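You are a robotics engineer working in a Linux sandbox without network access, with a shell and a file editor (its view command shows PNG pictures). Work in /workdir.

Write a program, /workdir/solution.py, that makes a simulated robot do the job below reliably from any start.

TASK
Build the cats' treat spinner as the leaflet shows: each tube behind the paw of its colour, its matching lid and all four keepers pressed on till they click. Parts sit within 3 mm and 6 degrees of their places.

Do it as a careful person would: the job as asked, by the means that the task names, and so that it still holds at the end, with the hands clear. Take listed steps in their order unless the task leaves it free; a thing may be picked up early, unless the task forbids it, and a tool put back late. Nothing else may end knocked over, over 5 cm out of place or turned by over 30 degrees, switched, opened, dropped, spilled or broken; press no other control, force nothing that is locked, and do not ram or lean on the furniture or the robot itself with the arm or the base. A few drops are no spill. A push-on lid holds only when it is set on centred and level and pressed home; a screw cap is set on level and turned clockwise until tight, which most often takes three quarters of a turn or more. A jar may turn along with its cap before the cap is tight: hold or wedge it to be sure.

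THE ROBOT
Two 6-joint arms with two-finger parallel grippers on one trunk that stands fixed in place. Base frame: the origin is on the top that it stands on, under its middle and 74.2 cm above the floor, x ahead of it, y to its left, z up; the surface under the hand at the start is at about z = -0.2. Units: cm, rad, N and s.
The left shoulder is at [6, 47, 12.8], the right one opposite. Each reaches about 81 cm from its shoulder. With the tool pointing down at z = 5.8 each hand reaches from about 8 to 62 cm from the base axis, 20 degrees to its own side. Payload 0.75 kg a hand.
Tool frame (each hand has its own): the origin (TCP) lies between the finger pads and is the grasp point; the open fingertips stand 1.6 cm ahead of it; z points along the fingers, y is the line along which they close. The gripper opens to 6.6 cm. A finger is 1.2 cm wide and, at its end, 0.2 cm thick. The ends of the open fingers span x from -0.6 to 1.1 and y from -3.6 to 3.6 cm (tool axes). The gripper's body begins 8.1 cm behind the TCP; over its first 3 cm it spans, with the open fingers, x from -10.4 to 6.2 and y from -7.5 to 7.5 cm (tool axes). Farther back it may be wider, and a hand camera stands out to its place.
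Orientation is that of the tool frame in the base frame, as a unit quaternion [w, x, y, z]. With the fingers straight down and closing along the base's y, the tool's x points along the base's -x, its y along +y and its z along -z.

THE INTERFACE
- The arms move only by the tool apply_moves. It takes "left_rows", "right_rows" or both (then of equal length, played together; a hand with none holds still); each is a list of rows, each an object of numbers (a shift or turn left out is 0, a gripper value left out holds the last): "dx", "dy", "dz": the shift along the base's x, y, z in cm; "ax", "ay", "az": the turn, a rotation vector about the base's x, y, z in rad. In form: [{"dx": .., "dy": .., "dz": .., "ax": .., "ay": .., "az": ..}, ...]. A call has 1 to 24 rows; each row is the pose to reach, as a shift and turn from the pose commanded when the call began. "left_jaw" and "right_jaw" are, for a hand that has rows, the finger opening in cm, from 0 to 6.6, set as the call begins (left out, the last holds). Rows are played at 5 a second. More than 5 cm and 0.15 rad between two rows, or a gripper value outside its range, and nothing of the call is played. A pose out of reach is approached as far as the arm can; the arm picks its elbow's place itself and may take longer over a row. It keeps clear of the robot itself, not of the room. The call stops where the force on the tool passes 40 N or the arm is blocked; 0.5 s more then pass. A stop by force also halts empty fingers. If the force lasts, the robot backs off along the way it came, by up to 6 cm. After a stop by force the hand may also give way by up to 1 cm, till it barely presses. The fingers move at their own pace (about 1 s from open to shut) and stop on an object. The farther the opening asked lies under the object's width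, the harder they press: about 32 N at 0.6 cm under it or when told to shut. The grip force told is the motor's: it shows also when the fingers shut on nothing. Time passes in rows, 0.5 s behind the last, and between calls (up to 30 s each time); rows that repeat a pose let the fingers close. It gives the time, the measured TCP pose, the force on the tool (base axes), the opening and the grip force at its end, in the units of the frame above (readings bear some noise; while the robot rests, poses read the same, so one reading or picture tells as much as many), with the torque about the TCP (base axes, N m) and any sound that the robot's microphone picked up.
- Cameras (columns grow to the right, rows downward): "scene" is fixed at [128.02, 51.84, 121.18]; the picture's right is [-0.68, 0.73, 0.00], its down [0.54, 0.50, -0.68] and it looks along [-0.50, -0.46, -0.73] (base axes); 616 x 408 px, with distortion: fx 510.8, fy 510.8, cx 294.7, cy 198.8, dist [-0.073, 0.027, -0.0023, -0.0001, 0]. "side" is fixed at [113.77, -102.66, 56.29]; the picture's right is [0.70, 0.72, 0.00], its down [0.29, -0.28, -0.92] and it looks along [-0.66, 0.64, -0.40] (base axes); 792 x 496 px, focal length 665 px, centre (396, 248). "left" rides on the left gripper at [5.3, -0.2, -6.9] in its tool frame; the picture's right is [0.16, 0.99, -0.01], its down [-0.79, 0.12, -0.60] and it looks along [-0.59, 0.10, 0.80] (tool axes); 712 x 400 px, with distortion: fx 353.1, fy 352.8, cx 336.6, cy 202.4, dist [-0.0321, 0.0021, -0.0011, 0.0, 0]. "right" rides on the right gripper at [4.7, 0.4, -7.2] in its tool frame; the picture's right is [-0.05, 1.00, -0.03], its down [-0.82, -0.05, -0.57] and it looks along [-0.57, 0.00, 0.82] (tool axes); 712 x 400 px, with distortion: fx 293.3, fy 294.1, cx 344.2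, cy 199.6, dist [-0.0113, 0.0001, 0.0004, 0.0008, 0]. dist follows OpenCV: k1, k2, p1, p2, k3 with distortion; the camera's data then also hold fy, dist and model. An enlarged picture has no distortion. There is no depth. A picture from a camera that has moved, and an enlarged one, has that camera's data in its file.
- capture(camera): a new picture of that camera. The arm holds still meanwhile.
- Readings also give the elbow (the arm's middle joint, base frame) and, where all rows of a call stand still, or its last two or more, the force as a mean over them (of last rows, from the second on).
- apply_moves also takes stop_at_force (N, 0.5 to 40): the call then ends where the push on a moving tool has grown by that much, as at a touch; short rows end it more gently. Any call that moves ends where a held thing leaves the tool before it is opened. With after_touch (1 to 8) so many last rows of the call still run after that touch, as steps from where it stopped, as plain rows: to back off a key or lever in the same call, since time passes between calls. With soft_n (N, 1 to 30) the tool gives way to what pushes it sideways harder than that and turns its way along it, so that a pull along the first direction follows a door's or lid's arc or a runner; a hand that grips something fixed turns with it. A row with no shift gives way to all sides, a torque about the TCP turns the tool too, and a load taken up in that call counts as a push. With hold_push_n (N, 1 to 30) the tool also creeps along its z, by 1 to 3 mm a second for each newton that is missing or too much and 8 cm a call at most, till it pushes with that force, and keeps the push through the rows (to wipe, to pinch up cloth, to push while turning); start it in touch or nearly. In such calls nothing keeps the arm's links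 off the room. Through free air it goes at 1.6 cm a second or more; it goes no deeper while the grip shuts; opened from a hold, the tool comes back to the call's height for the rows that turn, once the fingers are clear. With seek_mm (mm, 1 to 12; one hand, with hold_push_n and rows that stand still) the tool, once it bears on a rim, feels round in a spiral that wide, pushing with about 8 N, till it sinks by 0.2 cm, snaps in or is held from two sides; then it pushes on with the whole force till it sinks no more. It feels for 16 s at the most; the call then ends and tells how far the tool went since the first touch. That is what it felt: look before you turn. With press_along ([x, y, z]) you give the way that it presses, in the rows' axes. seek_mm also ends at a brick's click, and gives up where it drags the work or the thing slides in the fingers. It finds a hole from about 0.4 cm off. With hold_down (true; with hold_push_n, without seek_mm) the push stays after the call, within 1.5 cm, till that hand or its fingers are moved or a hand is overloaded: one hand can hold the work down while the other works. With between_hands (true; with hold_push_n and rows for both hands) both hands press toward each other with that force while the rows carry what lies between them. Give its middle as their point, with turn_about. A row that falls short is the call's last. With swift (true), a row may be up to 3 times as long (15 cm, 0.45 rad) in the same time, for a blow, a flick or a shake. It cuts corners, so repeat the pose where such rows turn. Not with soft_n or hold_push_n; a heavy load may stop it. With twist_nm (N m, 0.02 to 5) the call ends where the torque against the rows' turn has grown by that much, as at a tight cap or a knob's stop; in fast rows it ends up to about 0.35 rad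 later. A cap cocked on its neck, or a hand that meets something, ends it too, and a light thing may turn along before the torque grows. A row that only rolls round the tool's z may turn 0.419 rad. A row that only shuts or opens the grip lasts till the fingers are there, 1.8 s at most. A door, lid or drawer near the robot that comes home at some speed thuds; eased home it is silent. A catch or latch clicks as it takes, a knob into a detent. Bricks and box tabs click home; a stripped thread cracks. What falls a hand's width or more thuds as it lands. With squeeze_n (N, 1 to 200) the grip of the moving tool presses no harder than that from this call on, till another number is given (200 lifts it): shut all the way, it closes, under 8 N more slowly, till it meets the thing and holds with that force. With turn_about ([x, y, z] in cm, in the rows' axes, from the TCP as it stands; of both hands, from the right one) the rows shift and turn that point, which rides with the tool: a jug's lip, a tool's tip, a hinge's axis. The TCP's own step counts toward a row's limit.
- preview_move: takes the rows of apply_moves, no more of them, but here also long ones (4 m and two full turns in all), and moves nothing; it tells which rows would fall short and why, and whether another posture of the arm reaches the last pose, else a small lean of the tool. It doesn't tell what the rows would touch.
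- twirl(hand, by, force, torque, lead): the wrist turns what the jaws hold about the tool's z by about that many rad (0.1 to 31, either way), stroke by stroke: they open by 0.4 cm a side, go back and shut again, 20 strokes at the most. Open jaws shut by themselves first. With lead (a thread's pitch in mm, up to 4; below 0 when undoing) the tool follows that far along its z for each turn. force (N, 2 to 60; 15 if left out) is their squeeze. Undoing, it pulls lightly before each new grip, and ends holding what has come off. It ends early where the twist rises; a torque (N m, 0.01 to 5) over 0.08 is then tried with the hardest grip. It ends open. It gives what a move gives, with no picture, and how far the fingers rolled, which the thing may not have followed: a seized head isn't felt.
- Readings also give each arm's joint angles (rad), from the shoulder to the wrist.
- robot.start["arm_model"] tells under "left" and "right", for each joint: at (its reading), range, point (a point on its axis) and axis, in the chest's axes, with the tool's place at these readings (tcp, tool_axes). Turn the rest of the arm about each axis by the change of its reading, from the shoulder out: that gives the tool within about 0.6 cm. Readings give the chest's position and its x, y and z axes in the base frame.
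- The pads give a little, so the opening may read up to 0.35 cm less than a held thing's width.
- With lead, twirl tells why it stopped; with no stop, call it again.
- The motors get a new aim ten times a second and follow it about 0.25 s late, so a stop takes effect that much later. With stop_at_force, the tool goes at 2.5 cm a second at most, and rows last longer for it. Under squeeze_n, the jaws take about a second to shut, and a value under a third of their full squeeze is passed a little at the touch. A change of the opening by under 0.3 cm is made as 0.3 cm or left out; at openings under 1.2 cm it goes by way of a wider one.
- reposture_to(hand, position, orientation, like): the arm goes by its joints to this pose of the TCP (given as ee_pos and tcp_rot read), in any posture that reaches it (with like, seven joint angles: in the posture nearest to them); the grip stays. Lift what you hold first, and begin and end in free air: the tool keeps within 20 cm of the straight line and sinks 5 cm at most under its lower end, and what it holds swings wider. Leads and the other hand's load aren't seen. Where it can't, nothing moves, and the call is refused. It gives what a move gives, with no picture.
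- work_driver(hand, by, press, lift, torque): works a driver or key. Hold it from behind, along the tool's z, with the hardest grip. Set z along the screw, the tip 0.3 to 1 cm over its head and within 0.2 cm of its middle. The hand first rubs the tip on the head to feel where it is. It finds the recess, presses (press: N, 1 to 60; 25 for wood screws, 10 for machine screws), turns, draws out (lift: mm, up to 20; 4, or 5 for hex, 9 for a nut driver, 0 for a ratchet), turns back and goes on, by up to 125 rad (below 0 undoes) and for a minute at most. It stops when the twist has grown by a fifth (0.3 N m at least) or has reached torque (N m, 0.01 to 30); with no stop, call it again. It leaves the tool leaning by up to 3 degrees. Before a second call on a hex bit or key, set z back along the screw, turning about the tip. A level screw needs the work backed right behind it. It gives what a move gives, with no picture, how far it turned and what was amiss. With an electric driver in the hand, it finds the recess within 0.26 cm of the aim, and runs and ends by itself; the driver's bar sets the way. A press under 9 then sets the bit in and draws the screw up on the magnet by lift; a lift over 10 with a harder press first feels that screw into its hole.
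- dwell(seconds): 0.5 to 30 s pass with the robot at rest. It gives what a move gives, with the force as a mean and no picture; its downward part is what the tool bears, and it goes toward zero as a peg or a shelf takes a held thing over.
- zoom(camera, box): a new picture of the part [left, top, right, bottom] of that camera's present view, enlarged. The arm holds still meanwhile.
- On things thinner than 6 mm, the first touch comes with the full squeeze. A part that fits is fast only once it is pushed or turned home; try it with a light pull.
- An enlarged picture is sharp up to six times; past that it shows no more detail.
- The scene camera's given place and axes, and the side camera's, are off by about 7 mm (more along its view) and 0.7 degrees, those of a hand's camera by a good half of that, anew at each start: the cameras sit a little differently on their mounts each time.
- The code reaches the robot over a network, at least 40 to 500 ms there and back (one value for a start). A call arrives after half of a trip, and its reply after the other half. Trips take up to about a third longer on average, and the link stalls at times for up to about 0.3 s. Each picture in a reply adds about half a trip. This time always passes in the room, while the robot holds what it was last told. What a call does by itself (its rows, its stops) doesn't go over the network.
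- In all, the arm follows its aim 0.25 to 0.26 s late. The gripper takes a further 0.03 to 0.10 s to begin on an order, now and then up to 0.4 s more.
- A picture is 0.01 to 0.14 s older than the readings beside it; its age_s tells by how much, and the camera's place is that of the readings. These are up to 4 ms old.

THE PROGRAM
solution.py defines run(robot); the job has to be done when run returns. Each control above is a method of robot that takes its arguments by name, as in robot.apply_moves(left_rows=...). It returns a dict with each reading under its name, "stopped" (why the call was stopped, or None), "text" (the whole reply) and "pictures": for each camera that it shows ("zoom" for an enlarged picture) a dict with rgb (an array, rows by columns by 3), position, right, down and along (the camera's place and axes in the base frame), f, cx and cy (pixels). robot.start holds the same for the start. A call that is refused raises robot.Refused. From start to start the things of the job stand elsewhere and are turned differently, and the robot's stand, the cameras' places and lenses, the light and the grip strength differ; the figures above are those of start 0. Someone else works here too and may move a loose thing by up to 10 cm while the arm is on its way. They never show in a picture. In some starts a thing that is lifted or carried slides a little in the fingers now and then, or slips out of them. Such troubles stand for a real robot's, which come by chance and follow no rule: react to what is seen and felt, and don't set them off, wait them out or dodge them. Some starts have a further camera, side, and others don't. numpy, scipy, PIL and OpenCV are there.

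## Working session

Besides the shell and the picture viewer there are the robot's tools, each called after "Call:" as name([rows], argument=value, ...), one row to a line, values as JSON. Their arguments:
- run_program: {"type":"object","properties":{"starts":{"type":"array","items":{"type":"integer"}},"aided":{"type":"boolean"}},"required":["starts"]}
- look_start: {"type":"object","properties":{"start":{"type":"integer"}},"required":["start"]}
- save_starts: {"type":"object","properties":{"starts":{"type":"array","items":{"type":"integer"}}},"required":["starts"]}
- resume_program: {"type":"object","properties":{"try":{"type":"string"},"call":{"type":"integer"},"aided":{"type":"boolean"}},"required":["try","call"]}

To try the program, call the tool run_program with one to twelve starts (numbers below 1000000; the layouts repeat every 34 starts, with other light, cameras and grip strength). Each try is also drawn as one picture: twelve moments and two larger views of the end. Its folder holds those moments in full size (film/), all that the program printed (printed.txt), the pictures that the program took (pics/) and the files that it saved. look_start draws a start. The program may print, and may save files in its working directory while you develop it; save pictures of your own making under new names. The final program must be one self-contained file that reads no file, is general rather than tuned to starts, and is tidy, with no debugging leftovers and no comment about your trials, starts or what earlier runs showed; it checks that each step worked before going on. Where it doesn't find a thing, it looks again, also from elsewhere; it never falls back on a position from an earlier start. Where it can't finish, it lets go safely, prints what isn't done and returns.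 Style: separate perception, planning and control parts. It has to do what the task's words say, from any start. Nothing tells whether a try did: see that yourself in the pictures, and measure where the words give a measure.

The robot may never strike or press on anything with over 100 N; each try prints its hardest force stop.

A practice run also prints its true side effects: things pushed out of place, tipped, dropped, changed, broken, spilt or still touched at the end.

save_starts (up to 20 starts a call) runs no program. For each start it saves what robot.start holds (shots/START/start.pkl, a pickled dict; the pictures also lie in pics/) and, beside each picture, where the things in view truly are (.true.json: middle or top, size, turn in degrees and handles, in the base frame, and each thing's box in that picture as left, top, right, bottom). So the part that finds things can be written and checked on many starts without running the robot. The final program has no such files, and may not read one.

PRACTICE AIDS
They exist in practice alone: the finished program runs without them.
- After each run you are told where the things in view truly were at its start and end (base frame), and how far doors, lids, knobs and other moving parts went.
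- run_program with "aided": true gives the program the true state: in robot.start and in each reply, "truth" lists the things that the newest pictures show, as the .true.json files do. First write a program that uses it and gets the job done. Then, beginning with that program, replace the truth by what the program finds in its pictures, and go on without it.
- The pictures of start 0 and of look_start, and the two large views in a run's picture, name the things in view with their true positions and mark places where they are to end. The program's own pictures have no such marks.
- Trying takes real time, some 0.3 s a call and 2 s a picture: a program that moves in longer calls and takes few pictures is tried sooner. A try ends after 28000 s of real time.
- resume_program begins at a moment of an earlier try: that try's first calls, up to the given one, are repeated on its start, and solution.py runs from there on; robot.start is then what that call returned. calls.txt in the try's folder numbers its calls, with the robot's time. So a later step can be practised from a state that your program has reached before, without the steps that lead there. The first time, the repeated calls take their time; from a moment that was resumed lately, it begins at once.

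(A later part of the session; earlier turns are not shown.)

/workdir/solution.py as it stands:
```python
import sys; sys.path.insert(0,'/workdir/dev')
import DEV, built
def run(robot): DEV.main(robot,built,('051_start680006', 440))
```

```bash
cd /workdir; dev/sum 053 | head -60; grep -E "SYNC|refused" runs/053*/log.txt | head -30; ls runs | tail -8; wc -l src/*
```

```text
053_start680006 
   [c0 l0] UNSEATED keeper [.4 .02 12.66] .01
   kL12p14 kR24p14 kR12p14 kR0!W24p18 lL12p9 lL24p14 lL33p14 END calls 798 real 1161 cpu 55 MB 487
051_start680006
051_start680011
051_start680013
051_start680016
051_start680022
051_start680027
052_start680006
053_start680006
    16 src/00_head.py
   280 src/10_geometry.py
    81 src/15_kinematics.py
   198 src/20_shapes.py
   294 src/30_vision.py
   185 src/35_robot_model.py
   502 src/40_scene.py
   597 src/50_planning.py
   144 src/60_drive.py
   288 src/70_skills.py
   232 src/80_job.py
  2817 total
```

```bash
cd /workdir; ls runs/053*; wc runs/053*/log.txt; head -c 5000 runs/053*/log.txt; cat runs/053*/printed.txt | head
```

```text
calls.txt
ckpt
film
film.png
log.txt
look
pics
printed.txt
rec
solution.py
  226  3073 16924 runs/053_start680006/log.txt
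UNSEATED keeper [ 0.4   0.02 12.66] 0.01
== ckpt 440 t=0 real 461
plan keeper take [0.07 0.33] (0, 0, 0) put [0.09 0.33] direct 0.16
GRIP keeper dark left tilt 12.0 w 4.08 [ 0.26 -0.    1.81] (0, 0, 0) 0.16 True
  route 1 2 [2.67 4.  ] 88.48
  route 1 2 [4.   3.88] 85.52
  look 1 c448 t=524 own 0.71 tool [ 0.12  0.06 -0.08] board [0.76 0.8  0.86] keeper [0.6  0.72 0.84]
  look 2 c452 t=527 own 0.72 tool [ 0.01  0.01 -0.01] board [0.76 0.79 0.82] keeper [0.6  0.75 0.82]
  settle 0 [ 0.02  0.05 -0.16  0.29  0.24  0.13]
  settle 1 [-0.02 -0.03 -0.06 -0.15 -0.15  0.1 ]
  width 3.99 4.08 open 6.28
  look 3 c460 t=536 own 0.66 tool [-0.06 -0.01 -0.04] board [0.79 0.78 0.83] keeper [0.76 0.86 0.88]
== ckpt 460 t=536 real 490
plan keeper take [ 0. inf] (0, 0, 0) put [0.09 0.33] direct 0.14
  route 5 2 [1.11 1.09] 24.68
  look 4 c465 t=540 own 0.66 tool [-0.04  0.    0.  ] board [0.81 0.78 0.87] upright [0.83 0.79 0.79] keeper [0.72 0.73 0.85]
  part-goal [0.2  0.12 3.53] [ 0.47 -0.41 -0.29] grip [-0.06  0.01  0.1   0.36  0.72  0.15] base lean 0.06 TRUE err [-0.03 -0.05 -0.09] tilt 0 foot,top [15.75 18.61]
  settle 0 [ 0.05 -0.06 -0.26  0.08  0.05  0.08]
  look 5 c469 t=542 own 0.71 tool [-0.02 -0.    0.04] board [0.81 0.78 0.85] upright [0.83 0.76 0.76] keeper [0.78 0.89 0.83]
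  part-goal [0.02 0.06 2.34] [0.03 0.56 0.21] grip [-0.06  0.02  0.09  0.42  0.17 -0.11] base lean 0.09 TRUE err [-0.01 -0.04 -0.07] tilt 1 foot,top [14.52 17.49]
  settle 1 [-0.03 -0.06 -0.03  0.17  0.29 -0.12]
  step [ 0.05  0.06 -0.  ]
  sink [-0.1  -0.14  0.22] [7.2, -7.4, 1.2]
  sink [-0.04 -0.09  0.12] [6.6, -7.0, 2.4]
  look 6 c477 t=550 own 0.71 tool [-0.02 -0.02  0.01] board [0.8  0.78 0.73] upright [0.88 0.78 0.85] keeper [0.53 0.71 0.8 ]
  part-goal [-0.04  0.    0.12] [ 0.45  0.38 -0.6 ] grip [-0.03  0.02  0.09  1.54 -0.03  0.43] base lean 0.26 TRUE err [-0.03  0.01 -0.09] tilt 1 foot,top [12.27 15.24]
   > 480 557.1 apply_moves {'left_rows': 5} [41.    7.31 14.82] F [-0.5, -0.8, 18.4] w 3.99 heard: snap
  press 14 True [-0.5, -0.8, 18.4] [-0.13 -0.02 -0.2 ]
  look 7 c487 t=562 own 0.70 tool [-0.    0.01  0.  ] board [0.75 0.78 0.87] keeper [0.74 0.79 0.82] moved 0.16
  RELEASED [ 0.03  0.03 13.03] 0.19 TRUE err [-0.05  0.01 -0.07] tilt 0 foot,top [12.17 15.03]
== ckpt 487 t=562 real 531
plan keeper take [ inf 0.05] (0, 0, 0) put [0.17 0.13] direct 0.26
GRIP keeper dark right tilt 24.0 w 4.08 [-0.51  0.    1.81] (0, 0, 0) 0.26 True
  route 1 2 [4. 4.] 83.17
  route 1 2 [4.   3.55] 66.76
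  look 8 c496 t=578 own 0.68 tool [-0.    0.01 -0.03] tray [0.62 0.59 0.58] keeper [0.79 0.89 0.95]
  look 9 c500 t=580 own 0.68 tool [0.   0.02 0.02] tray [0.62 0.58 0.61] keeper [0.81 0.86 0.95]
  settle 1 [-0.02  0.01 -0.06 -0.2  -0.2  -0.11]
  settle 0 [-0.06 -0.02 -0.1   0.04 -0.23 -0.37]
  width 3.99 4.08 open 5.48
  HANG 0.02 [ 0.07 -0.05  0.    0.04 -0.18 -0.09]
  look 10 c510 t=588 own 0.58 tool [-0.05  0.04 -0.03] tray [0.6  0.6  0.54] keeper [0.76 0.77 0.89]
== ckpt 510 t=588 real 557
plan keeper take [inf  0.] (0, 0, 0) put [0.17 0.13] direct 0.17
  route 1 3 [2.32 1.15] 72.71
  look 11 c516 t=596 own 0.69 tool [-0.01  0.03 -0.01] board [0.77 0.74 0.88] upright [0.77 0.78 0.73] keeper [0.8  0.9  0.84]
  part-goal [0.08 0.52 3.96] [-0.18 -2.26 -0.54] grip [-0.01 -0.01 -0.11  0.04 -0.51  0.45] base lean 0.13 TRUE err [-0.04 -0.03 -0.05] tilt 1 foot,top [16.16 19.12]
  settle 0 [ 0.04  0.08  0.11  0.07 -0.28 -0.  ]
  look 12 c520 t=598 own 0.66 tool [0.01 0.01 0.  ] board [0.77 0.73 0.84] upright [0.77 0.78 0.65] keeper [0.79 0.82 0.75]
  part-goal [-0.07  0.03  1.97] [0.17 1.01 0.41] grip [-0.03 -0.01 -0.08 -0.08  0.34  0.18] base lean 0.12 TRUE err [-0.09  0.01 -0.04] tilt 1 foot,top [14.11 17.08]
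  settle 0 [-0.    0.03  0.07  0.12 -0.09 -0.07]
  step [ 0.17 -0.13 -0.49]
  sink [ 0.17 -0.02  0.1 ] [1.4, 0.8, 6.7]
  look 13 c526 t=603 own 0.69 tool [-0.01 -0.02 -0.01] board [0.8  0.69 0.69] upright [0.87 0.75 0.62] keeper [0.55 0.57 0.74]
  part-goal [-0.03 -0.01  0.15] [-0.53 -0.63 -0.18] grip [-0.   -0.01 -0.14  0.29  0.81  0.47] base lean 0.72 TRUE err [-0.12 -0.13 -0.05] tilt 1 foot,top [12.27 15.24]
   > 529 609.8 apply_moves {'right_rows': 6} [39.71  1.16 14.64] F [-3.3, -4.2, 16.4] w 3.99 heard: snap
  press 14 True [-3.3, -4.2, 16.4] [-0.12 -0.08 -0.12]
  look 14 c536 t=615 own 0.76 tool [-0.    0.04 -0.02] board [0.82 0.71 0.86] keeper [0.75 0.76 0.86] moved 0.17
  RELEASED [-0.02  0.02 13.06] 0.4 TRUE err [-0.06 -0.02 -0.05] tilt 0 foot,top [12.17 15.03]
== ckpt 536 t=615 real 601
plan keeper take [ inf 0.05] (0, 0, 0) put [0.41 0.05] direct 0.13
GRIP keeper dark right tilt 12.0 w 4.08 [-0.26  0.    1.81] (0, 0, 0) 0.13 True
  route 1 3 [3.54 3.86] 49.89
  look 15 c541 t=621 own 0.66 tool [0.03 0.07 0.  ] tray [0.56 0.52 0.41] keeper [0.91 0.92 0.99]
  look 16 c545 t=623 own 0.63 tool [0.04 0.04 0.06] tray [0.57 0.51 0.43] keeper [0.92 0.91 0.99]
  settle 1 [-0.1   0.07  0.09  0.35  0.18 -0.1 ]
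  settle 1 [ 0.02  0.01  0.06 -0.
```

```bash
cd /workdir; cat src/60_drive.py src/70_skills.py
```

```text
# ======================================================================================
# Control: driving an arm
# ======================================================================================

def way_to(start, end, shift, twist):
    """Poses on the straight way from one pose to another, no farther apart than told."""
    step = difference(start, end)
    count = 1 + int(max(length(step[:3]) / shift, length(step[3:]) / twist))
    return [moved(start, step * (k + 1) / count) for k in range(count)]


class Drive:
    """Moves one arm. Its joints lag their aims, each way by its own amount, which is learnt."""

    ROW = ("dx", "dy", "dz", "ax", "ay", "az")
    USUAL_LAGS = 1e-3 * np.array([[-5, -33, -18, -3, -5, -3], [4, -8, -3, 1, -1, 3]])
    SCATTER = 1e-3 * np.array([1.5, 2.5, 3.5, 1, 1, 1])
    WEIGHTS = np.array([1, 1, 0.35, 4, 4, 4])
    STIFFNESS = 100 * np.array([225, 225, 225, 60, 72, 30])

    def __init__(self, robot, scene, side):
        self.robot, self.scene, self.side, self.hand = robot, scene, side, scene.hands[side]
        self.aim, self.reply, self.clicked = self.hand.reading, robot.start, False
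        self.lags = self.USUAL_LAGS.copy()

    def call(self, control, **arguments):
        self.reply = getattr(self.robot, control)(**arguments)
        for hand in self.scene.hands.values():
            hand.read(self.reply)
        heard = self.reply["text"].partition("heard")[2]
        self.clicked |= "snap" in heard or "click" in heard
        DEV.called(self, control, arguments)

    def play(self, aims, jaw=None, **options):
        """Plays poses as rows."""
        if jaw is not None:
            options[f"{self.side}_jaw"] = float(min(jaw, WIDEST))
        aims = [aim for leg in zip([self.aim, *aims], aims) for aim in way_to(*leg, 4.8, 0.14)]
        for first in range(0, len(aims), 16):
            batch = aims[first:first + 16]
            rows = [dict(zip(self.ROW, difference(self.aim, aim).tolist())) for aim in batch]
            self.call("apply_moves", **{f"{self.side}_rows": rows}, **options)
            hitch = self.reply["stopped"] or "out of reach" in self.reply["text"]
            self.aim = self.hand.reading if hitch else batch[-1]
            if self.hand.held and self.hand.width < 0.8:
                raise Trouble(f"the {self.hand.held.kind} has slipped out of the fingers")
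            if hitch:
                raise Trouble(f"the {self.side} arm did not get to the end of its way")

    def lag_scale(self, joints):
        """The shoulder lags the more, the farther out the arm's weight hangs."""
        elbow, wrist = (length((frame[:3, 3] - SHOULDERS[self.side])[:2])
                        for frame in link_poses(self.side, joints)[1:3])
        return np.array([1, (elbow + 2 * wrist) / 115, 1, 1, 1, 1])

    def lag(self, joints, change=np.zeros(6)):
        """How far the aims must lie off the joints for these to move so, or to rest."""
        share = 0.5 + 0.5 * np.sign(change) * (np.abs(change) * LEVERS > 0.03)
        return self.lag_scale(joints) * (self.lags[0] + share * (self.lags[1] - self.lags[0]))

    def sync(self):
        """Sets the aim anew, since stops and pushes leave it uncertain."""
        joints = self.hand.joints + self.lag(self.hand.joints)
        aim = tool_pose(self.side, joints)
        quaternion = np.roll(Rotation.from_matrix(aim[:3, :3]).as_quat(), 1)
        DEV.before = self.hand.reading
        with contextlib.suppress(self.robot.Refused):
            self.call("reposture_to", hand=self.side, position=aim[:3, 3].tolist(),
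                      orientation=quaternion.tolist(),
                      like=np.insert(joints * READING_SIGNS[self.side], 2, 0).tolist())
            self.aim = aim
        DEV.synced(self, aim)

    def follow(self, postures, pace=4.0, free=True, **options):
        """Goes through postures, given as joint readings, by about the pace in each row."""
        aims = []
        postures = [nearest_joints(self.side, tool_pose(self.side, each)) for each in postures]
        for start, end in zip([self.hand.joints, *postures], postures):
            change = end - start
            way = tool_pose(self.side, np.linspace(start, end, 6))[:, :3, 3]
            span = length(np.diff(way, axis=0)).sum()
            steps = np.linspace(start, end, 2 + int(max(span / pace, np.abs(change).max() / 0.12)))
            aims.extend(at + self.lag(at, change) for at in steps[bool(aims):])
        self.play(tool_pose(self.side, np.array(aims)), **options)
        if free:
            miss = np.clip(end - self.hand.joints, -0.015, 0.015) / self.lag_scale(end)
            self.lags += miss * np.where([change < -1e-3, change > 1e-3], 0.3, 0.15)
            self.lags = np.clip(np.sort(self.lags, axis=0),
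                                self.USUAL_LAGS - 0.015, self.USUAL_LAGS + 0.015)

    def slide(self, tool, pace=1.5, **options):
        """Goes straight to a true pose of the tool."""
        way = way_to(self.hand.tool.world, tool, 2, 0.2)
        self.follow([self.hand.joints_for(at) for at in way], pace, **options)

    def drag(self, tool):
        """Slides a heavy thing along, then aims beyond by as much as the arm has trailed."""
        self.slide(tool, 0.35, free=False)
        most = np.array([1.5, 1.5, 0, 0, 0, 5 * DEG])
        trail = np.clip(difference(self.hand.tool.world, tool), -most, most)
        DEV.note('  BOARD trail', trail[[0, 1, 5]] * [1, 1, 57])
        self.play(way_to(self.aim, moved(self.aim, trail), 0.3, 0.03))
        self.relax()

    def slopes(self, tool, point):
        """How far a point on the tool is from where a pose puts it, and how the joints move it."""
        here = self.hand.tool.world @ pose(point)
        return (self.WEIGHTS * difference(here, tool @ pose(point)),
                self.WEIGHTS[:, None] * joint_rates(self.side, self.hand.joints, here[:3, 3]))

    def settle(self, tool, point=PAD, tolerance=0.1, tries=8):
        """Corrects, with few joints, until a point on the tool lies where this pose puts it."""
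        choices = np.array(list(itertools.product((0, 1), repeat=6))[1:])
        for _ in range(tries):
            miss, rates = self.slopes(tool, point)
            if length(miss) < tolerance:
                break
            changes = np.linalg.pinv(rates * choices[:, None]) @ miss
            scatter = length(rates.T) * (self.SCATTER * choices + 0.1 * np.abs(changes))
            costs = length(changes @ rates.T - miss) ** 2 + 0.5 * length(scatter) ** 2
            self.follow([self.hand.joints + changes[costs.argmin()]], 1.0)
        DEV.note('  settle', _, difference(self.hand.tool.world @ pose(point), tool @ pose(point)) * [1, 1, 1, 57, 57, 57])

    def press(self, point, direction):
        """Pushes through a point, harder and harder, till something clicks or gives way."""
        start, hold = self.hand.reading, carry(inverse(self.hand.tool.world), point)
        levers = joint_rates(self.side, self.hand.joints, carry(start, hold))[:3]
        strain, sunk = direction @ levers / self.STIFFNESS, 0.0
        for force in (4, 9, 14, 18, 22, 25, 28, 31):
            joints = solve_joints(self.side, shifted(start, sunk * direction))
            aim = tool_pose(self.side, joints + self.lag(joints, 10 * strain) + force * strain)
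            self.play(way_to(self.aim, aim, 0.25, 0.1) + [aim])
            sunk = (carry(self.hand.reading, hold) - carry(start, hold)) @ direction
            if self.clicked or sunk > 0.6 or length(self.reply[f"{self.side}_force"]) > 35:
                break
        DEV.note('  press', force, self.clicked, self.reply[self.side + '_force'], carry(self.hand.reading, hold) - carry(start, hold))
        self.relax()

    def relax(self):
        """Brings the aim to where the arm is, so that it bears on nothing."""
        self.follow([self.hand.joints], free=False)

    def set_jaw(self, opening, **options):
        self.play([self.aim], jaw=opening, **options)
# ======================================================================================
# Control: handling the parts
# ======================================================================================

PARKED = {side: solve_joints(side, tilted_tool((30, 55 * sign, 33), 10 * sign * DEG, 10 * DEG))
          for side, sign in (("left", 1), ("right", -1))}
PLAY = {  # how far a seated part may shift and turn when it is touched, in the board's axes
    "upright": (0.03, (0.006, 0.013, 0.01)), "tube": ((0.17, 0.06, 0.04), (0.1, 0.006, 0.015))}
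BEARERS = {"tube": "upright", "keeper": "upright", "lid": "tube"}


class Skills:
    """The motions of the job. Each looks or feels whether it worked, or raises Trouble."""

    def __init__(self, robot, scene, planner):
        self.scene, self.planner, self.touched = scene, planner, ()
        self.drives = {side: Drive(robot, scene, side) for side in SHOULDERS}

    def rise(self, drive):
        """Parks an arm without a map: first up by its shoulder, over all things."""
        hand = drive.hand
        raised = hand.joints - (0, max(33 - hand.reading[2, 3], 0) / 42, 0, 0, 0, 0)
        with contextlib.suppress(Trouble):
            drive.follow([raised, PARKED[drive.side]], free=False)
        drive.sync()

    def get_ready(self):
        """Lifts the hands out of the cameras' way and finds how their own cameras sit."""
        for drive in self.drives.values():
            self.rise(drive)
            views = []
            for nod in (0, 0.3, -0.3):
                if nod:
                    drive.follow([PARKED[drive.side] + (0, 0, 0, 0, nod, 3 * nod)])
                for opening in (4, 2, WIDEST):
                    drive.set_jaw(opening)
                    views.append(drive.hand.finger_view())
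                if drive.hand.fit_camera(dict(views)):
                    break

    def swing_out(self, angle):
        """Swings the parked arms outward, away from what they may hide."""
        for side, drive in self.drives.items():
            drive.follow([PARKED[side] + (angle * np.sign(SHOULDERS[side][1]), 0, 0, 0, 0, 0)])

    def go(self, drive, posture, jaw=None):
        drive.sync()
        route = self.planner.route(drive.hand, posture, max(drive.hand.width, jaw or 0))
        drive.follow(route, jaw=jaw)

    def park(self, but=None):
        for side, drive in self.drives.items():
            if drive is not but and length(drive.hand.joints - PARKED[side]) > 0.2:
                self.go(drive, PARKED[side])

    def travel(self, drive, tool, jaw=None):
        self.park(but=drive)
        self.go(drive, drive.hand.joints_for(tool), jaw)

    def retreat(self):
        """After trouble: lifts a held part clear, and takes the empty hands away."""
        for drive in self.drives.values():
            hand = drive.hand
            drive.call("dwell", seconds=1)
            if hand.held and hand.width < 0.8:
                self.scene.lose(hand.held)
            drive.sync()
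            if hand.held:
                if self.planner.clearance(hand.held.skin()[None], self.planner.obstacles()) < 0.4:
                    drive.slide(shifted(hand.tool.world, LIFTS[hand.held.kind] * Z), 0.6)
            elif drive.reply[f"{drive.side}_grasp_force"] > 5 and hand.width > 0.8:
                self.back_off(drive, hand.width + 1)
            if not hand.held:
                try:
                    self.go(drive, PARKED[drive.side])
                except Trouble:
                    self.rise(drive)

    def glance_at(self, side, place, surveyor):
        """Shows a place to the surveyor through a hand's camera, if the hand is free for it."""
        drive, posture = self.drives[side], self.planner.viewpoint(side, place)
        if posture is not None and not self.scene.holder:
            with contextlib.suppress(Trouble):
                self.park(but=drive)
                self.go(drive, posture, WIDEST)
                surveyor.glance(drive.hand)

    def slide_board(self, transfer):
        drive, board = self.grip(transfer), transfer.part
        drive.drag(transfer.goal @ transfer.grasp)
        place = inverse(self.scene.table.world) @ drive.hand.tool.world @ inverse(transfer.grasp)
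        board.local = levelled(place, board.local[2, 3])
        self.back_off(drive, transfer.width + 0.6)
        self.watch(drive.hand, board.place, board, spread=0.6)
        DEV.note('  BOARD off goal', difference(transfer.goal, board.world)[[0, 1, 5]] * [1, 1, 57])

    def watch(self, hand, place, thing=None, spread=0.2, bearers=()):
        """Looks at a place, allowing for the small shifts that touching things brings."""
        scene, loose = self.scene, []
        for base in scene.of_kind("board", "tray"):
            if base.distance(np.r_[place[:2], base.place[2]]) < 1:
                shift = spread if base is thing else 0.15
                base.believe(base.local, (shift, shift, 0.01), 0.1 * shift * Z)
                loose.append(base)
        self.let_swing_back()
        self.touched = bearers
        for bearer in bearers:
            bearer.believe(bearer.local, *PLAY[bearer.kind])
            loose.append(bearer)
        if thing and thing not in loose:
            tipping = 0.03 if lean(thing.world) < 5 * DEG else 0.1
            thing.believe(thing.local, spread * (1 - 0.4 * Z), (tipping, tipping, 0.2 * spread))
            loose.append(thing)
        hand.grip.believe(hand.grip.local, (0.22, 0.08, 0.22), (0.03, 0.09, 0.03))
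        around = disc(place, 15) if thing is scene.board else disc(place, 8, (0, 16))
        scene.look(hand, around, loose)

    def let_swing_back(self):
        """The seated parts that were touched last are back at rest once they are let be."""
        for bearer in self.touched:
            bearer.local = bearer.mean
        self.touched = ()

    def watch_goal(self, hand, goal):
        """Looks at the held part and at those that are to bear it; gives its pose in the goal."""
        scene, part = self.scene, hand.held
        bearers = [other for other in scene.of_kind(BEARERS.get(part.kind))
                   if other.parent is scene.board and length((other.place - goal.place)[:2]) < 5]
        self.watch(hand, goal.place, bearers=bearers)
        if len(bearers) == 2 and goal.parent is scene.board:
            slots = [carry(each.local, each.size * UPRIGHT_SIZE[2] * Z) for each in bearers]
            goal.local[:2, 3] = np.mean(slots, axis=0)[:2]
        DEV.miss(self.scene, hand, goal)
        return inverse(goal.world) @ part.world

    def grip(self, transfer):
        """Comes up to a part by sight and shuts the fingers on it."""
        part, drive = transfer.part, self.drives[transfer.side]
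        hand, grasp = drive.hand, Frame(skewed(transfer.grasp, transfer.skew), part)
        DEV.note('GRIP', part.kind, part.shape.tone, transfer.side, 'tilt', np.arccos(-transfer.grasp[2, 2]) / DEG, 'w', transfer.width, transfer.grasp[:3, 3], transfer.skew, transfer.cost, transfer.final)
        self.travel(drive, grasp.world @ pose(-STAND_OFF * Z), WIDEST)
        for leeway in (0.3, 0.08):
            self.watch(hand, part.place, part, leeway)
            opening = self.planner.opening(part, grasp.world, transfer.width)
            drive.slide(grasp.world @ pose(-3 * Z), jaw=opening + 0.4 * any(transfer.skew))
        drive.settle(grasp.world @ pose(-3 * Z), tolerance=0.15)
        drive.slide(grasp.world, 1, free=False)
        drive.settle(grasp.world, tries=4)
        drive.set_jaw(0)
        DEV.note('  width', hand.width, transfer.width, 'open', opening)
        if abs(hand.width + 0.12 - transfer.width) > 0.35:
            self.back_off(drive, opening)
            self.scene.distrust([part])
            raise Trouble(f"the fingers missed the {part.kind}")
        return drive

    def back_off(self, drive, opening):
        drive.set_jaw(opening)
        drive.slide(drive.hand.tool.world @ pose(-STAND_OFF * Z), 1)

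    def pick(self, transfer):
        """Grips a part and lifts it clear; one that sits tight is rocked out of its holder."""
        scene, drive, part = self.scene, self.grip(transfer), transfer.part
        hand, place = drive.hand, drive.hand.tool.world @ inverse(transfer.grasp)
        from_holder, tight = scene.in_keeper_holder(part), scene.sits_tight(part)
        clear = place[2, 3] + LIFTS[part.kind]
        scene.stuck.discard(part)
        hand.grip.believe(pose(PAD), 0, 0)
        part.attach(hand.grip, place)
        hand.held = part
        for stroke in self.planner.rocking(hand) if tight else ():
            self.bring(drive, stroke, 1)
            DEV.rocked(self, part, stroke)
        for _ in range(3):
            drive.slide(shifted(hand.tool.world, (clear - part.place[2]) * Z), 0.6)
            if from_holder and scene.tray_hangs_from(part):
                scene.stuck.add(part)
                self.let_down(drive, place)
                raise Trouble(f"the {part.kind} sticks in its holder")
            self.watch(hand, part.place)
            if part.place[2] > clear - 0.8:
                return
        raise Trouble(f"the {part.kind} does not come up with the hand")

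    def bring(self, drive, goal, pace, tolerance=None):
        """Moves the held part straight to a pose; with a tolerance, through free air."""
        hand = drive.hand
        hold = inverse(hand.tool.world) @ hand.held.world
        drive.slide(goal @ inverse(hold), pace, free=bool(tolerance))
        if tolerance:
            drive.settle(goal @ inverse(hold), hold[:3, 3], tolerance)

    def hover(self, drive, goal, height):
        """Brings the held part, by sight, to a height over its goal."""
        start = goal.place
        for _ in range(6):
            miss = self.watch_goal(drive.hand, goal)
            if length(goal.place - start) > 1.5:
                break
            near = length((miss[:3, 3] - height * Z) * (1, 1, 0.5)) < 0.25
            if near and length(turn_vector(miss[:3, :3])) < 3.5 * DEG:
                return
            self.bring(drive, goal.world @ pose(height * Z), 0.7, 0.13)
        raise Trouble(f"the {drive.hand.held.kind} cannot be lined up with its seat")

    def release(self, drive, parent):
        hand, part = drive.hand, drive.hand.held
        hand.held = None
        part.attach(parent, part.world)
        self.back_off(drive, self.planner.opening(part, hand.tool.world, hand.width + 0.15))
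        self.watch(hand, part.place, part)
        DEV.note('  RELEASED', part.local[:3, 3] / part.size, lean(part.local) / DEG, DEV.true(self.scene, part))

    def carry_to(self, drive, goal):
        hand = drive.hand
        self.travel(drive, shifted(goal.world, LIFTS[hand.held.kind] * Z) @ hand.grasp)

    def set_down(self, drive, goal):
        self.carry_to(drive, goal)
        for height in (1.5, 0.5):
            with contextlib.suppress(Trouble):
                self.watch_goal(drive.hand, goal)
            self.bring(drive, shifted(goal.world, height * Z), 1, 0.15)
        self.let_down(drive, goal.world)

    def let_down(self, drive, place):
        self.bring(drive, shifted(place, -0.3 * Z), 0.25)
        drive.relax()
        self.release(drive, self.scene.table)

    def sink(self, drive, seat, beyond):
        """Lowers the held part step by step, for as long as it follows."""
        part = drive.hand.held
        before = part.size * DEPTHS[part.kind]
        while 0.1 - beyond < (height := carry(inverse(seat), part.place)[2]) < before - 0.35:
            self.bring(drive, seat @ pose((max(height - 0.6, 0) - beyond) * Z), 0.3)
            DEV.note('  sink', carry(inverse(seat), part.place), drive.reply[drive.side + '_force'])
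            before = height if height > 0.6 else -np.inf

    def enter(self, drive, goal, attempt):
        """One try at sinking the held part into its seat; tells whether it is all the way in."""
        hand, depth = drive.hand, drive.hand.held.size * DEPTHS[drive.hand.held.kind]
        self.hover(drive, goal, depth + 0.55)
        first, *steps = self.planner.entry(hand, goal.world @ pose(depth * Z), attempt)
        self.bring(drive, first, 0.7, 0.12)
        for step in steps:
            self.bring(drive, step, 0.2)
            DEV.note('  step', (hand.held.place - step[:3, 3]) @ self.scene.board.world[:3, :3])
        self.let_swing_back()
        seat = goal.world
        for beyond, swing in ((0.2, 3), (0.35, 4), (0.5, 8)):
            self.sink(drive, seat, beyond)
            if drive.clicked:
                return True
            miss = self.watch_goal(hand, goal)
            askew = lean(hand.held.world) > 8 * DEG or lean(goal.world) > 20 * DEG
            if askew or length(miss[:2, 3]) > SLACKS[hand.held.kind] or miss[2, 3] > depth - 0.42:
                break
            if miss[2, 3] < 0.33 and lean(goal.world) < swing * DEG:
                return True
        DEV.note('  BLOCKED', miss[:3, 3])
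        self.bring(drive, seat @ pose((depth + 0.7) * Z), 0.5)
        return False

    def insert(self, drive, goal):
        """Puts the held part into its seat and, if it is made to click, presses it."""
        part, drive.clicked = drive.hand.held, False
        self.carry_to(drive, goal)
        if not any(self.enter(drive, goal, attempt) for attempt in range(6)):
            raise Trouble(f"the {part.kind} does not go into its seat")
        if part.kind in PRESSED and not drive.clicked:
            drive.press(part.place, -goal.world[:3, 2])
        drive.relax()

    def press_home(self, touch):
        """Presses on top of a part that lies in its seat; tells whether it clicked."""
        part, drive = touch.part, self.drives[touch.side]
        drive.clicked = False
        self.travel(drive, shifted(part.world @ touch.grasp, 3 * Z), WIDEST)
        self.watch(drive.hand, part.place, part, 0.1)
        drive.set_jaw(touch.width)
        tool = part.world @ touch.grasp
        drive.slide(shifted(tool, 0.5 * Z), 0.7)
        drive.settle(shifted(tool, 0.5 * Z))
        drive.slide(shifted(tool, -0.3 * Z), 0.25, free=False)
        drive.press(carry(drive.hand.tool.world, FINGER_TIP * Z), -Z)
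        drive.slide(shifted(tool, 3 * Z), 1)
        return drive.clicked
```

```bash
cd /workdir; cat src/80_job.py src/00_head.py; cat dev/build.py; cat dev/sum
```

```text
# ======================================================================================
# The job
# ======================================================================================

SEARCH_GRID = [np.array([x, y, 0.0]) for x in (34, 59) for y in (-55, -28, -1, 26)]


class Job:
    STEPS, PRESSES = 24, 3  # the most that are spent on one seat
    SLIDES = 4  # the most that are spent on bringing the board within reach
    SETBACKS = 50  # the most troubles and vain looks for parts in all

    def __init__(self, robot):
        self.robot, self.scene = robot, Scene(robot)
        self.searcher, self.planner = Searcher(self.scene), Planner(self.scene)
        self.skills = Skills(robot, self.scene, self.planner)
        self.seats, self.errands, self.board_origin, self.slides_left = [], [], None, self.SLIDES
        self.fumbles = self.unfound = self.setbacks = 0

    def find_board(self, surveyor):
        for swing in (0, 0.3, 0.6):
            if swing:
                self.skills.swing_out(swing)
            if any(surveyor.find_board(WORK_CENTRE + shift * Y) for shift in (0, -25, 25)):
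                return
        raise Trouble("the board is not to be seen")

    def survey(self):
        scene, skills, surveyor = self.scene, self.skills, Surveyor(self.scene)
        skills.get_ready()
        self.find_board(surveyor)
        surveyor.find_rest()
        for side, thing in itertools.product(SHOULDERS, (None, scene.board)):
            skills.glance_at(side, (thing or scene.trays[side]).place, surveyor)
        skills.park()
        self.seats = leaflet_seats(scene.board, surveyor.complete())
        self.board_origin = scene.board.world
        self.errands = [seat for seat in self.seats if seat.kind in BEARABLE]
        DEV.note('size', scene.board.size, [s.tone for s in self.seats[4:7]], 'lacking', [m.kind for m in surveyor.lacking()])

    def take_stock(self):
        """Brings the seats into line with where the parts were last seen."""
        scene = self.scene
        for seat in self.seats:
            if seat.base and not seat.base.part or seat.part not in scene.things:
                seat.part, seat.clicked = None, False
            elif not seat.clicked and not seat.holds(seat.part, scene.board):
                DEV.note('UNSEATED', seat.kind, seat.part.local[:3, 3], lean(seat.part.local))
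                seat.part.attach(scene.table, seat.part.world)
                seat.part = None
            if not seat.part and (not seat.base or seat.base.part):
                for part in scene.loose_parts:
                    if seat.holds(part, scene.board):
                        seat.part = part
                        part.attach(seat.frame(scene.board).parent, part.world)

    def next_seat(self):
        """The first seat that needs work, unless a step of the leaflet before it has failed."""
        self.take_stock()
        if self.setbacks >= self.SETBACKS:
            return None
        self.errands = [seat for seat in self.errands if seat.steps < self.STEPS // 2]
        if self.errands:
            return self.errands[0]
        for _, row in itertools.groupby(self.seats, lambda seat: seat.kind):
            row = list(row)
            for seat in row:
                if not seat.done and seat.steps < self.STEPS and seat.presses < self.PRESSES:
                    return seat
            if not all(seat.part for seat in row):
                break
        return None

    def search(self, seat):
        """Looks for each missing part where it was last, then all over the table."""
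        scene, searcher = self.scene, self.searcher
        for model in searcher.lacking():
            guesses = [part.world for part in scene.lost[::-1] if part.shape is model.shape]
            last = guesses[0][:3, 3] * (1, 1, 0) if guesses else scene.board.place
            if seat.takes(model) and not seat.part and seat not in self.errands:
                guesses += [seat.frame(scene.board).world @ rest(height) for height in range(4)]
            best = (0.0, None, [])
            for middle in [last, *sorted(SEARCH_GRID, key=lambda spot: length(spot - last))]:
                searcher.glances = []
                for side in sorted(SHOULDERS, key=lambda side: -length(SHOULDERS[side] - middle)):
                    self.skills.glance_at(side, middle, searcher)
                found = searcher.find_astray(model, middle, guesses)
                best = max(best, found, key=lambda find: find[0])
                if best[0] > 0.55:
                    break
                self.setbacks += 1
            searcher.glances = []
            if best[0] > 0.43:
                searcher.adopt(best[2], [best[1]], 0)
        self.unfound = len(searcher.lacking())
        if not self.has_part_for(seat):
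            seat.steps += self.STEPS // 2
        self.skills.park()

    def has_part_for(self, seat):
        return seat.part or any(map(seat.takes, self.scene.loose_parts))

    def recover(self):
        scene, before = self.scene, self.scene.board.place
        self.skills.retreat()
        self.searcher.check()
        if length(scene.board.place - before) > 1.5:
            self.slides_left = self.SLIDES
        if scene.holder:
            self.searcher.find_held(scene.holder)

    def choose(self, seat):
        """The next transfer: toward the seat, or out of its way."""
        scene, place = self.scene, seat.frame(self.scene.board).world
        if scene.holder:
            parts = [scene.holder.held]
        else:
            strays = [part for part in scene.loose_parts
                      if scene.board.distance(part.centre * (1, 1, 0)) < 0.5]
            parts = strays[:1] or list(filter(seat.takes, scene.loose_parts))
        direct = seat.takes(parts[0]) and (self.fumbles < 2 or not scene.holder)
        try:
            return self.planner.next_transfer(parts, place if direct else None)
        except Trouble:
            scene.distrust(parts)
            raise

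    def fill(self, seat):
        """Picks a part for the seat, or brings the one in hand a stage further."""
        scene, skills, transfer = self.scene, self.skills, self.choose(seat)
        drive = skills.drives[transfer.side]
        parent = seat.frame(scene.board).parent if transfer.final else scene.table
        goal = Frame(inverse(parent.world) @ transfer.goal, parent)
        if not scene.holder:
            self.fumbles = 0
            skills.pick(transfer)
        elif transfer.final:
            skills.insert(drive, goal)
            seat.part, seat.clicked = transfer.part, drive.clicked
            skills.release(drive, parent)
        else:
            skills.set_down(drive, goal)

    def lay_ready(self, seat):
        """Brings the seat's part a stage nearer to its depot, if it needs one."""
        scene, planner = self.scene, self.planner
        part = scene.holder.held if scene.holder else next(filter(seat.takes, scene.loose_parts))
        if seat.depot is None:
            seat.depot = planner.depot(part, seat, self.seats[:self.seats.index(seat)])
        if seat.depot is None or length(part.place - seat.depot[:3, 3]) < 2 and not scene.holder:
            self.errands.remove(seat)
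            return
        try:
            transfer = planner.next_transfer([part], seat.depot)
        except Trouble:
            self.errands.remove(seat)
            return
        if scene.holder:
            self.skills.set_down(self.skills.drives[transfer.side], Frame(transfer.goal))
        else:
            self.skills.pick(transfer)

    def advance(self, seat):
        """Takes the next step toward finishing a seat."""
        missing = len(self.searcher.lacking()) > self.unfound or not self.has_part_for(seat)
        if missing and not self.scene.holder:
            self.search(seat)
        elif self.slides_left and not self.scene.holder:
            slide = self.planner.board_transfer(self.board_origin)
            self.slides_left = self.slides_left - 1 if slide else 0
            if slide:
                self.skills.slide_board(slide)
        elif seat in self.errands:
            self.lay_ready(seat)
        elif seat.part:
            seat.presses += 1
            touch = self.planner.in_place(seat.part, touches_on(seat.part))
            seat.clicked = self.skills.press_home(touch)
        else:
            self.fill(seat)

    def work(self):
        """Takes step after step; after trouble, and at the end, it looks everything over."""
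        shaken, inspected, last = False, False, None
        while (seat := self.next_seat()) or not inspected:
            DEV.checkpoint(self)
            inspected = seat is None
            if seat is not last:
                self.planner.doubt, last = 0, seat
            try:
                if shaken or inspected:
                    self.recover()
                else:
                    seat.steps += 1
                    self.advance(seat)
                shaken = False
            except (Trouble, self.robot.Refused) as trouble:
                print(f"Trouble: {trouble}.")
                self.skills.let_swing_back()
                shaken = not shaken
                self.fumbles += 1
                self.setbacks += 1
                self.planner.doubt += 1

    def finish(self):
        """Puts down what is still held, takes the hands away and tells what is not done."""
        scene, skills = self.scene, self.skills
        with contextlib.suppress(Trouble, self.robot.Refused):
            if scene.holder:
                transfer = self.planner.next_transfer([scene.holder.held], None)
                skills.set_down(skills.drives[transfer.side], Frame(transfer.goal))
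        with contextlib.suppress(Trouble, self.robot.Refused):
            if scene.holder:
                skills.release(skills.drives[scene.holder.side], scene.table)
        with contextlib.suppress(Trouble, self.robot.Refused):
            skills.park()
        for seat in self.seats:
            if not seat.done:
                which = f"the {seat.tone}" if seat.tone in COLOURS else "one"
                fault = "has not clicked" if seat.part else "is not in place"
                print(f"Not done: {which} {seat.kind} {fault}.")


def run(robot):
    job = Job(robot)
    try:
        job.survey()
    except (Trouble, robot.Refused) as trouble:
        print(f"Not done: nothing is built, since {trouble}.")
        return
    job.work()
    job.finish()
"""Builds the cats' treat spinner in the leaflet's order: uprights, tubes, keepers, lids.

Perception fits edge models of the parts to the pictures of all cameras. Planning picks
a hand, a grasp and a free way for each part. Control guides the part by sight until it
is over its seat, then feels it in and presses it home. Units are cm, rad, N and s.
"""
import contextlib
import copy
import itertools
from dataclasses import dataclass, replace

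import cv2
import numpy as np
from scipy.ndimage import gaussian_filter1d
from scipy.spatial import ConvexHull
from scipy.spatial.transform import Rotation
"""build.py dev [run call] | final"""
import glob,sys,re
src='\n\n'.join(open(f).read() for f in sorted(glob.glob('/workdir/src/*.py')))
open('/workdir/dev/built.py','w').write(src.replace('import cv2\n','import cv2, DEV\n',1))
if sys.argv[1]=='final':
    open('/workdir/solution.py','w').write(''.join(l for l in src.splitlines(True) if not l.lstrip().startswith('DEV.')))
elif sys.argv[1]=='dev':
    res=(sys.argv[2],int(sys.argv[3])) if sys.argv[3:] else None
    open('/workdir/solution.py','w').write(f"import sys; sys.path.insert(0,'/workdir/dev')\nimport DEV, built\ndef run(robot): DEV.main(robot,built,{res})\n")
#!/usr/bin/env python3
"""sum RUN : one short account for each start of a run"""
import sys,glob,re
run=sys.argv[1] if sys.argv[1:] else sorted(glob.glob('/workdir/runs/*'))[-1].split('/')[-1][:3]
for d in sorted(glob.glob(f'/workdir/runs/{run}*')):
    out=[]; look=ck=0
    for l in open(d+'/log.txt'):
        l=re.sub(r'(?<![0-9])0\.','.',re.sub(r' +',' ',l.strip())).replace('[ ','[').replace(' ]',']'); w=l.split()
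        if not w: continue
        if w[0] in('look','drawn'): look=w[1]
        elif w[0]=='==': ck=w[2]
        elif w[0]=='GRIP': out.append(f"{w[1][0]}{w[3][0].upper()}{float(w[5]):.0f}"+('' if w[-1]=='True' else '>'))
        elif w[0]=='press': out[-1]+=f"p{w[1]}"+('' if w[2]=='True' else 'NO')
        elif w[0]=='BLOCKED': out[-1]+=f'!B{look}'
        elif w[0]=='WIDE': out[-1]+=f'!W{int(look)+1}'
        elif w[0]=='size': out.append(f's={w[1]}'+l.split('lacking')[1].replace(' []',''))
        elif w[0]=='Not': out.append('-'+w[4][0])
        elif w[0]=='camera' and float(max(re.findall(r'\.\d+',l.split(']')[0])))<.8: out.append(l)
        elif w[0] in('Trouble:','WEED','GONE','FOUND','UNSEATED','held','follow','END','refused','LEAN','SWUNG') or 'Error' in w[0] or 'built.' in w[0]: out.append(f'\n   [c{ck} l{look}] {l[:150]}\n  ' if w[0]!='END' else l)
        elif w[0]=='>' and 'snap' not in l and int(w[1])>3 and not l.endswith(' N'): out.append(f"<{w[1]}:{l.split(' w ')[1][:70]}>")
    t=re.sub(r'\n +\n','\n',' '.join(out)); t=re.sub(r'np.float64\((.?\...)\d*\)',r'\1',t); print(d.split('/')[-1],t if len(t)<1500 else t[:1200]+' ..... '+t[-300:])
```

```bash
cd /workdir/dev; python3 build.py dev; cat ../solution.py; df -h /workdir | tail -1; du -sh /workdir/runs; python3 -c "print([ (s, s%34) for s in (340000,340003,340007,340008,340014,340017)])"
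```

```text
import sys; sys.path.insert(0,'/workdir/dev')
import DEV, built
def run(robot): DEV.main(robot,built,None)
/dev/vda        252G   27G   55G  33% /
25G	/workdir/runs
[(340000, 0), (340003, 3), (340007, 7), (340008, 8), (340014, 14), (340017, 17)]
```

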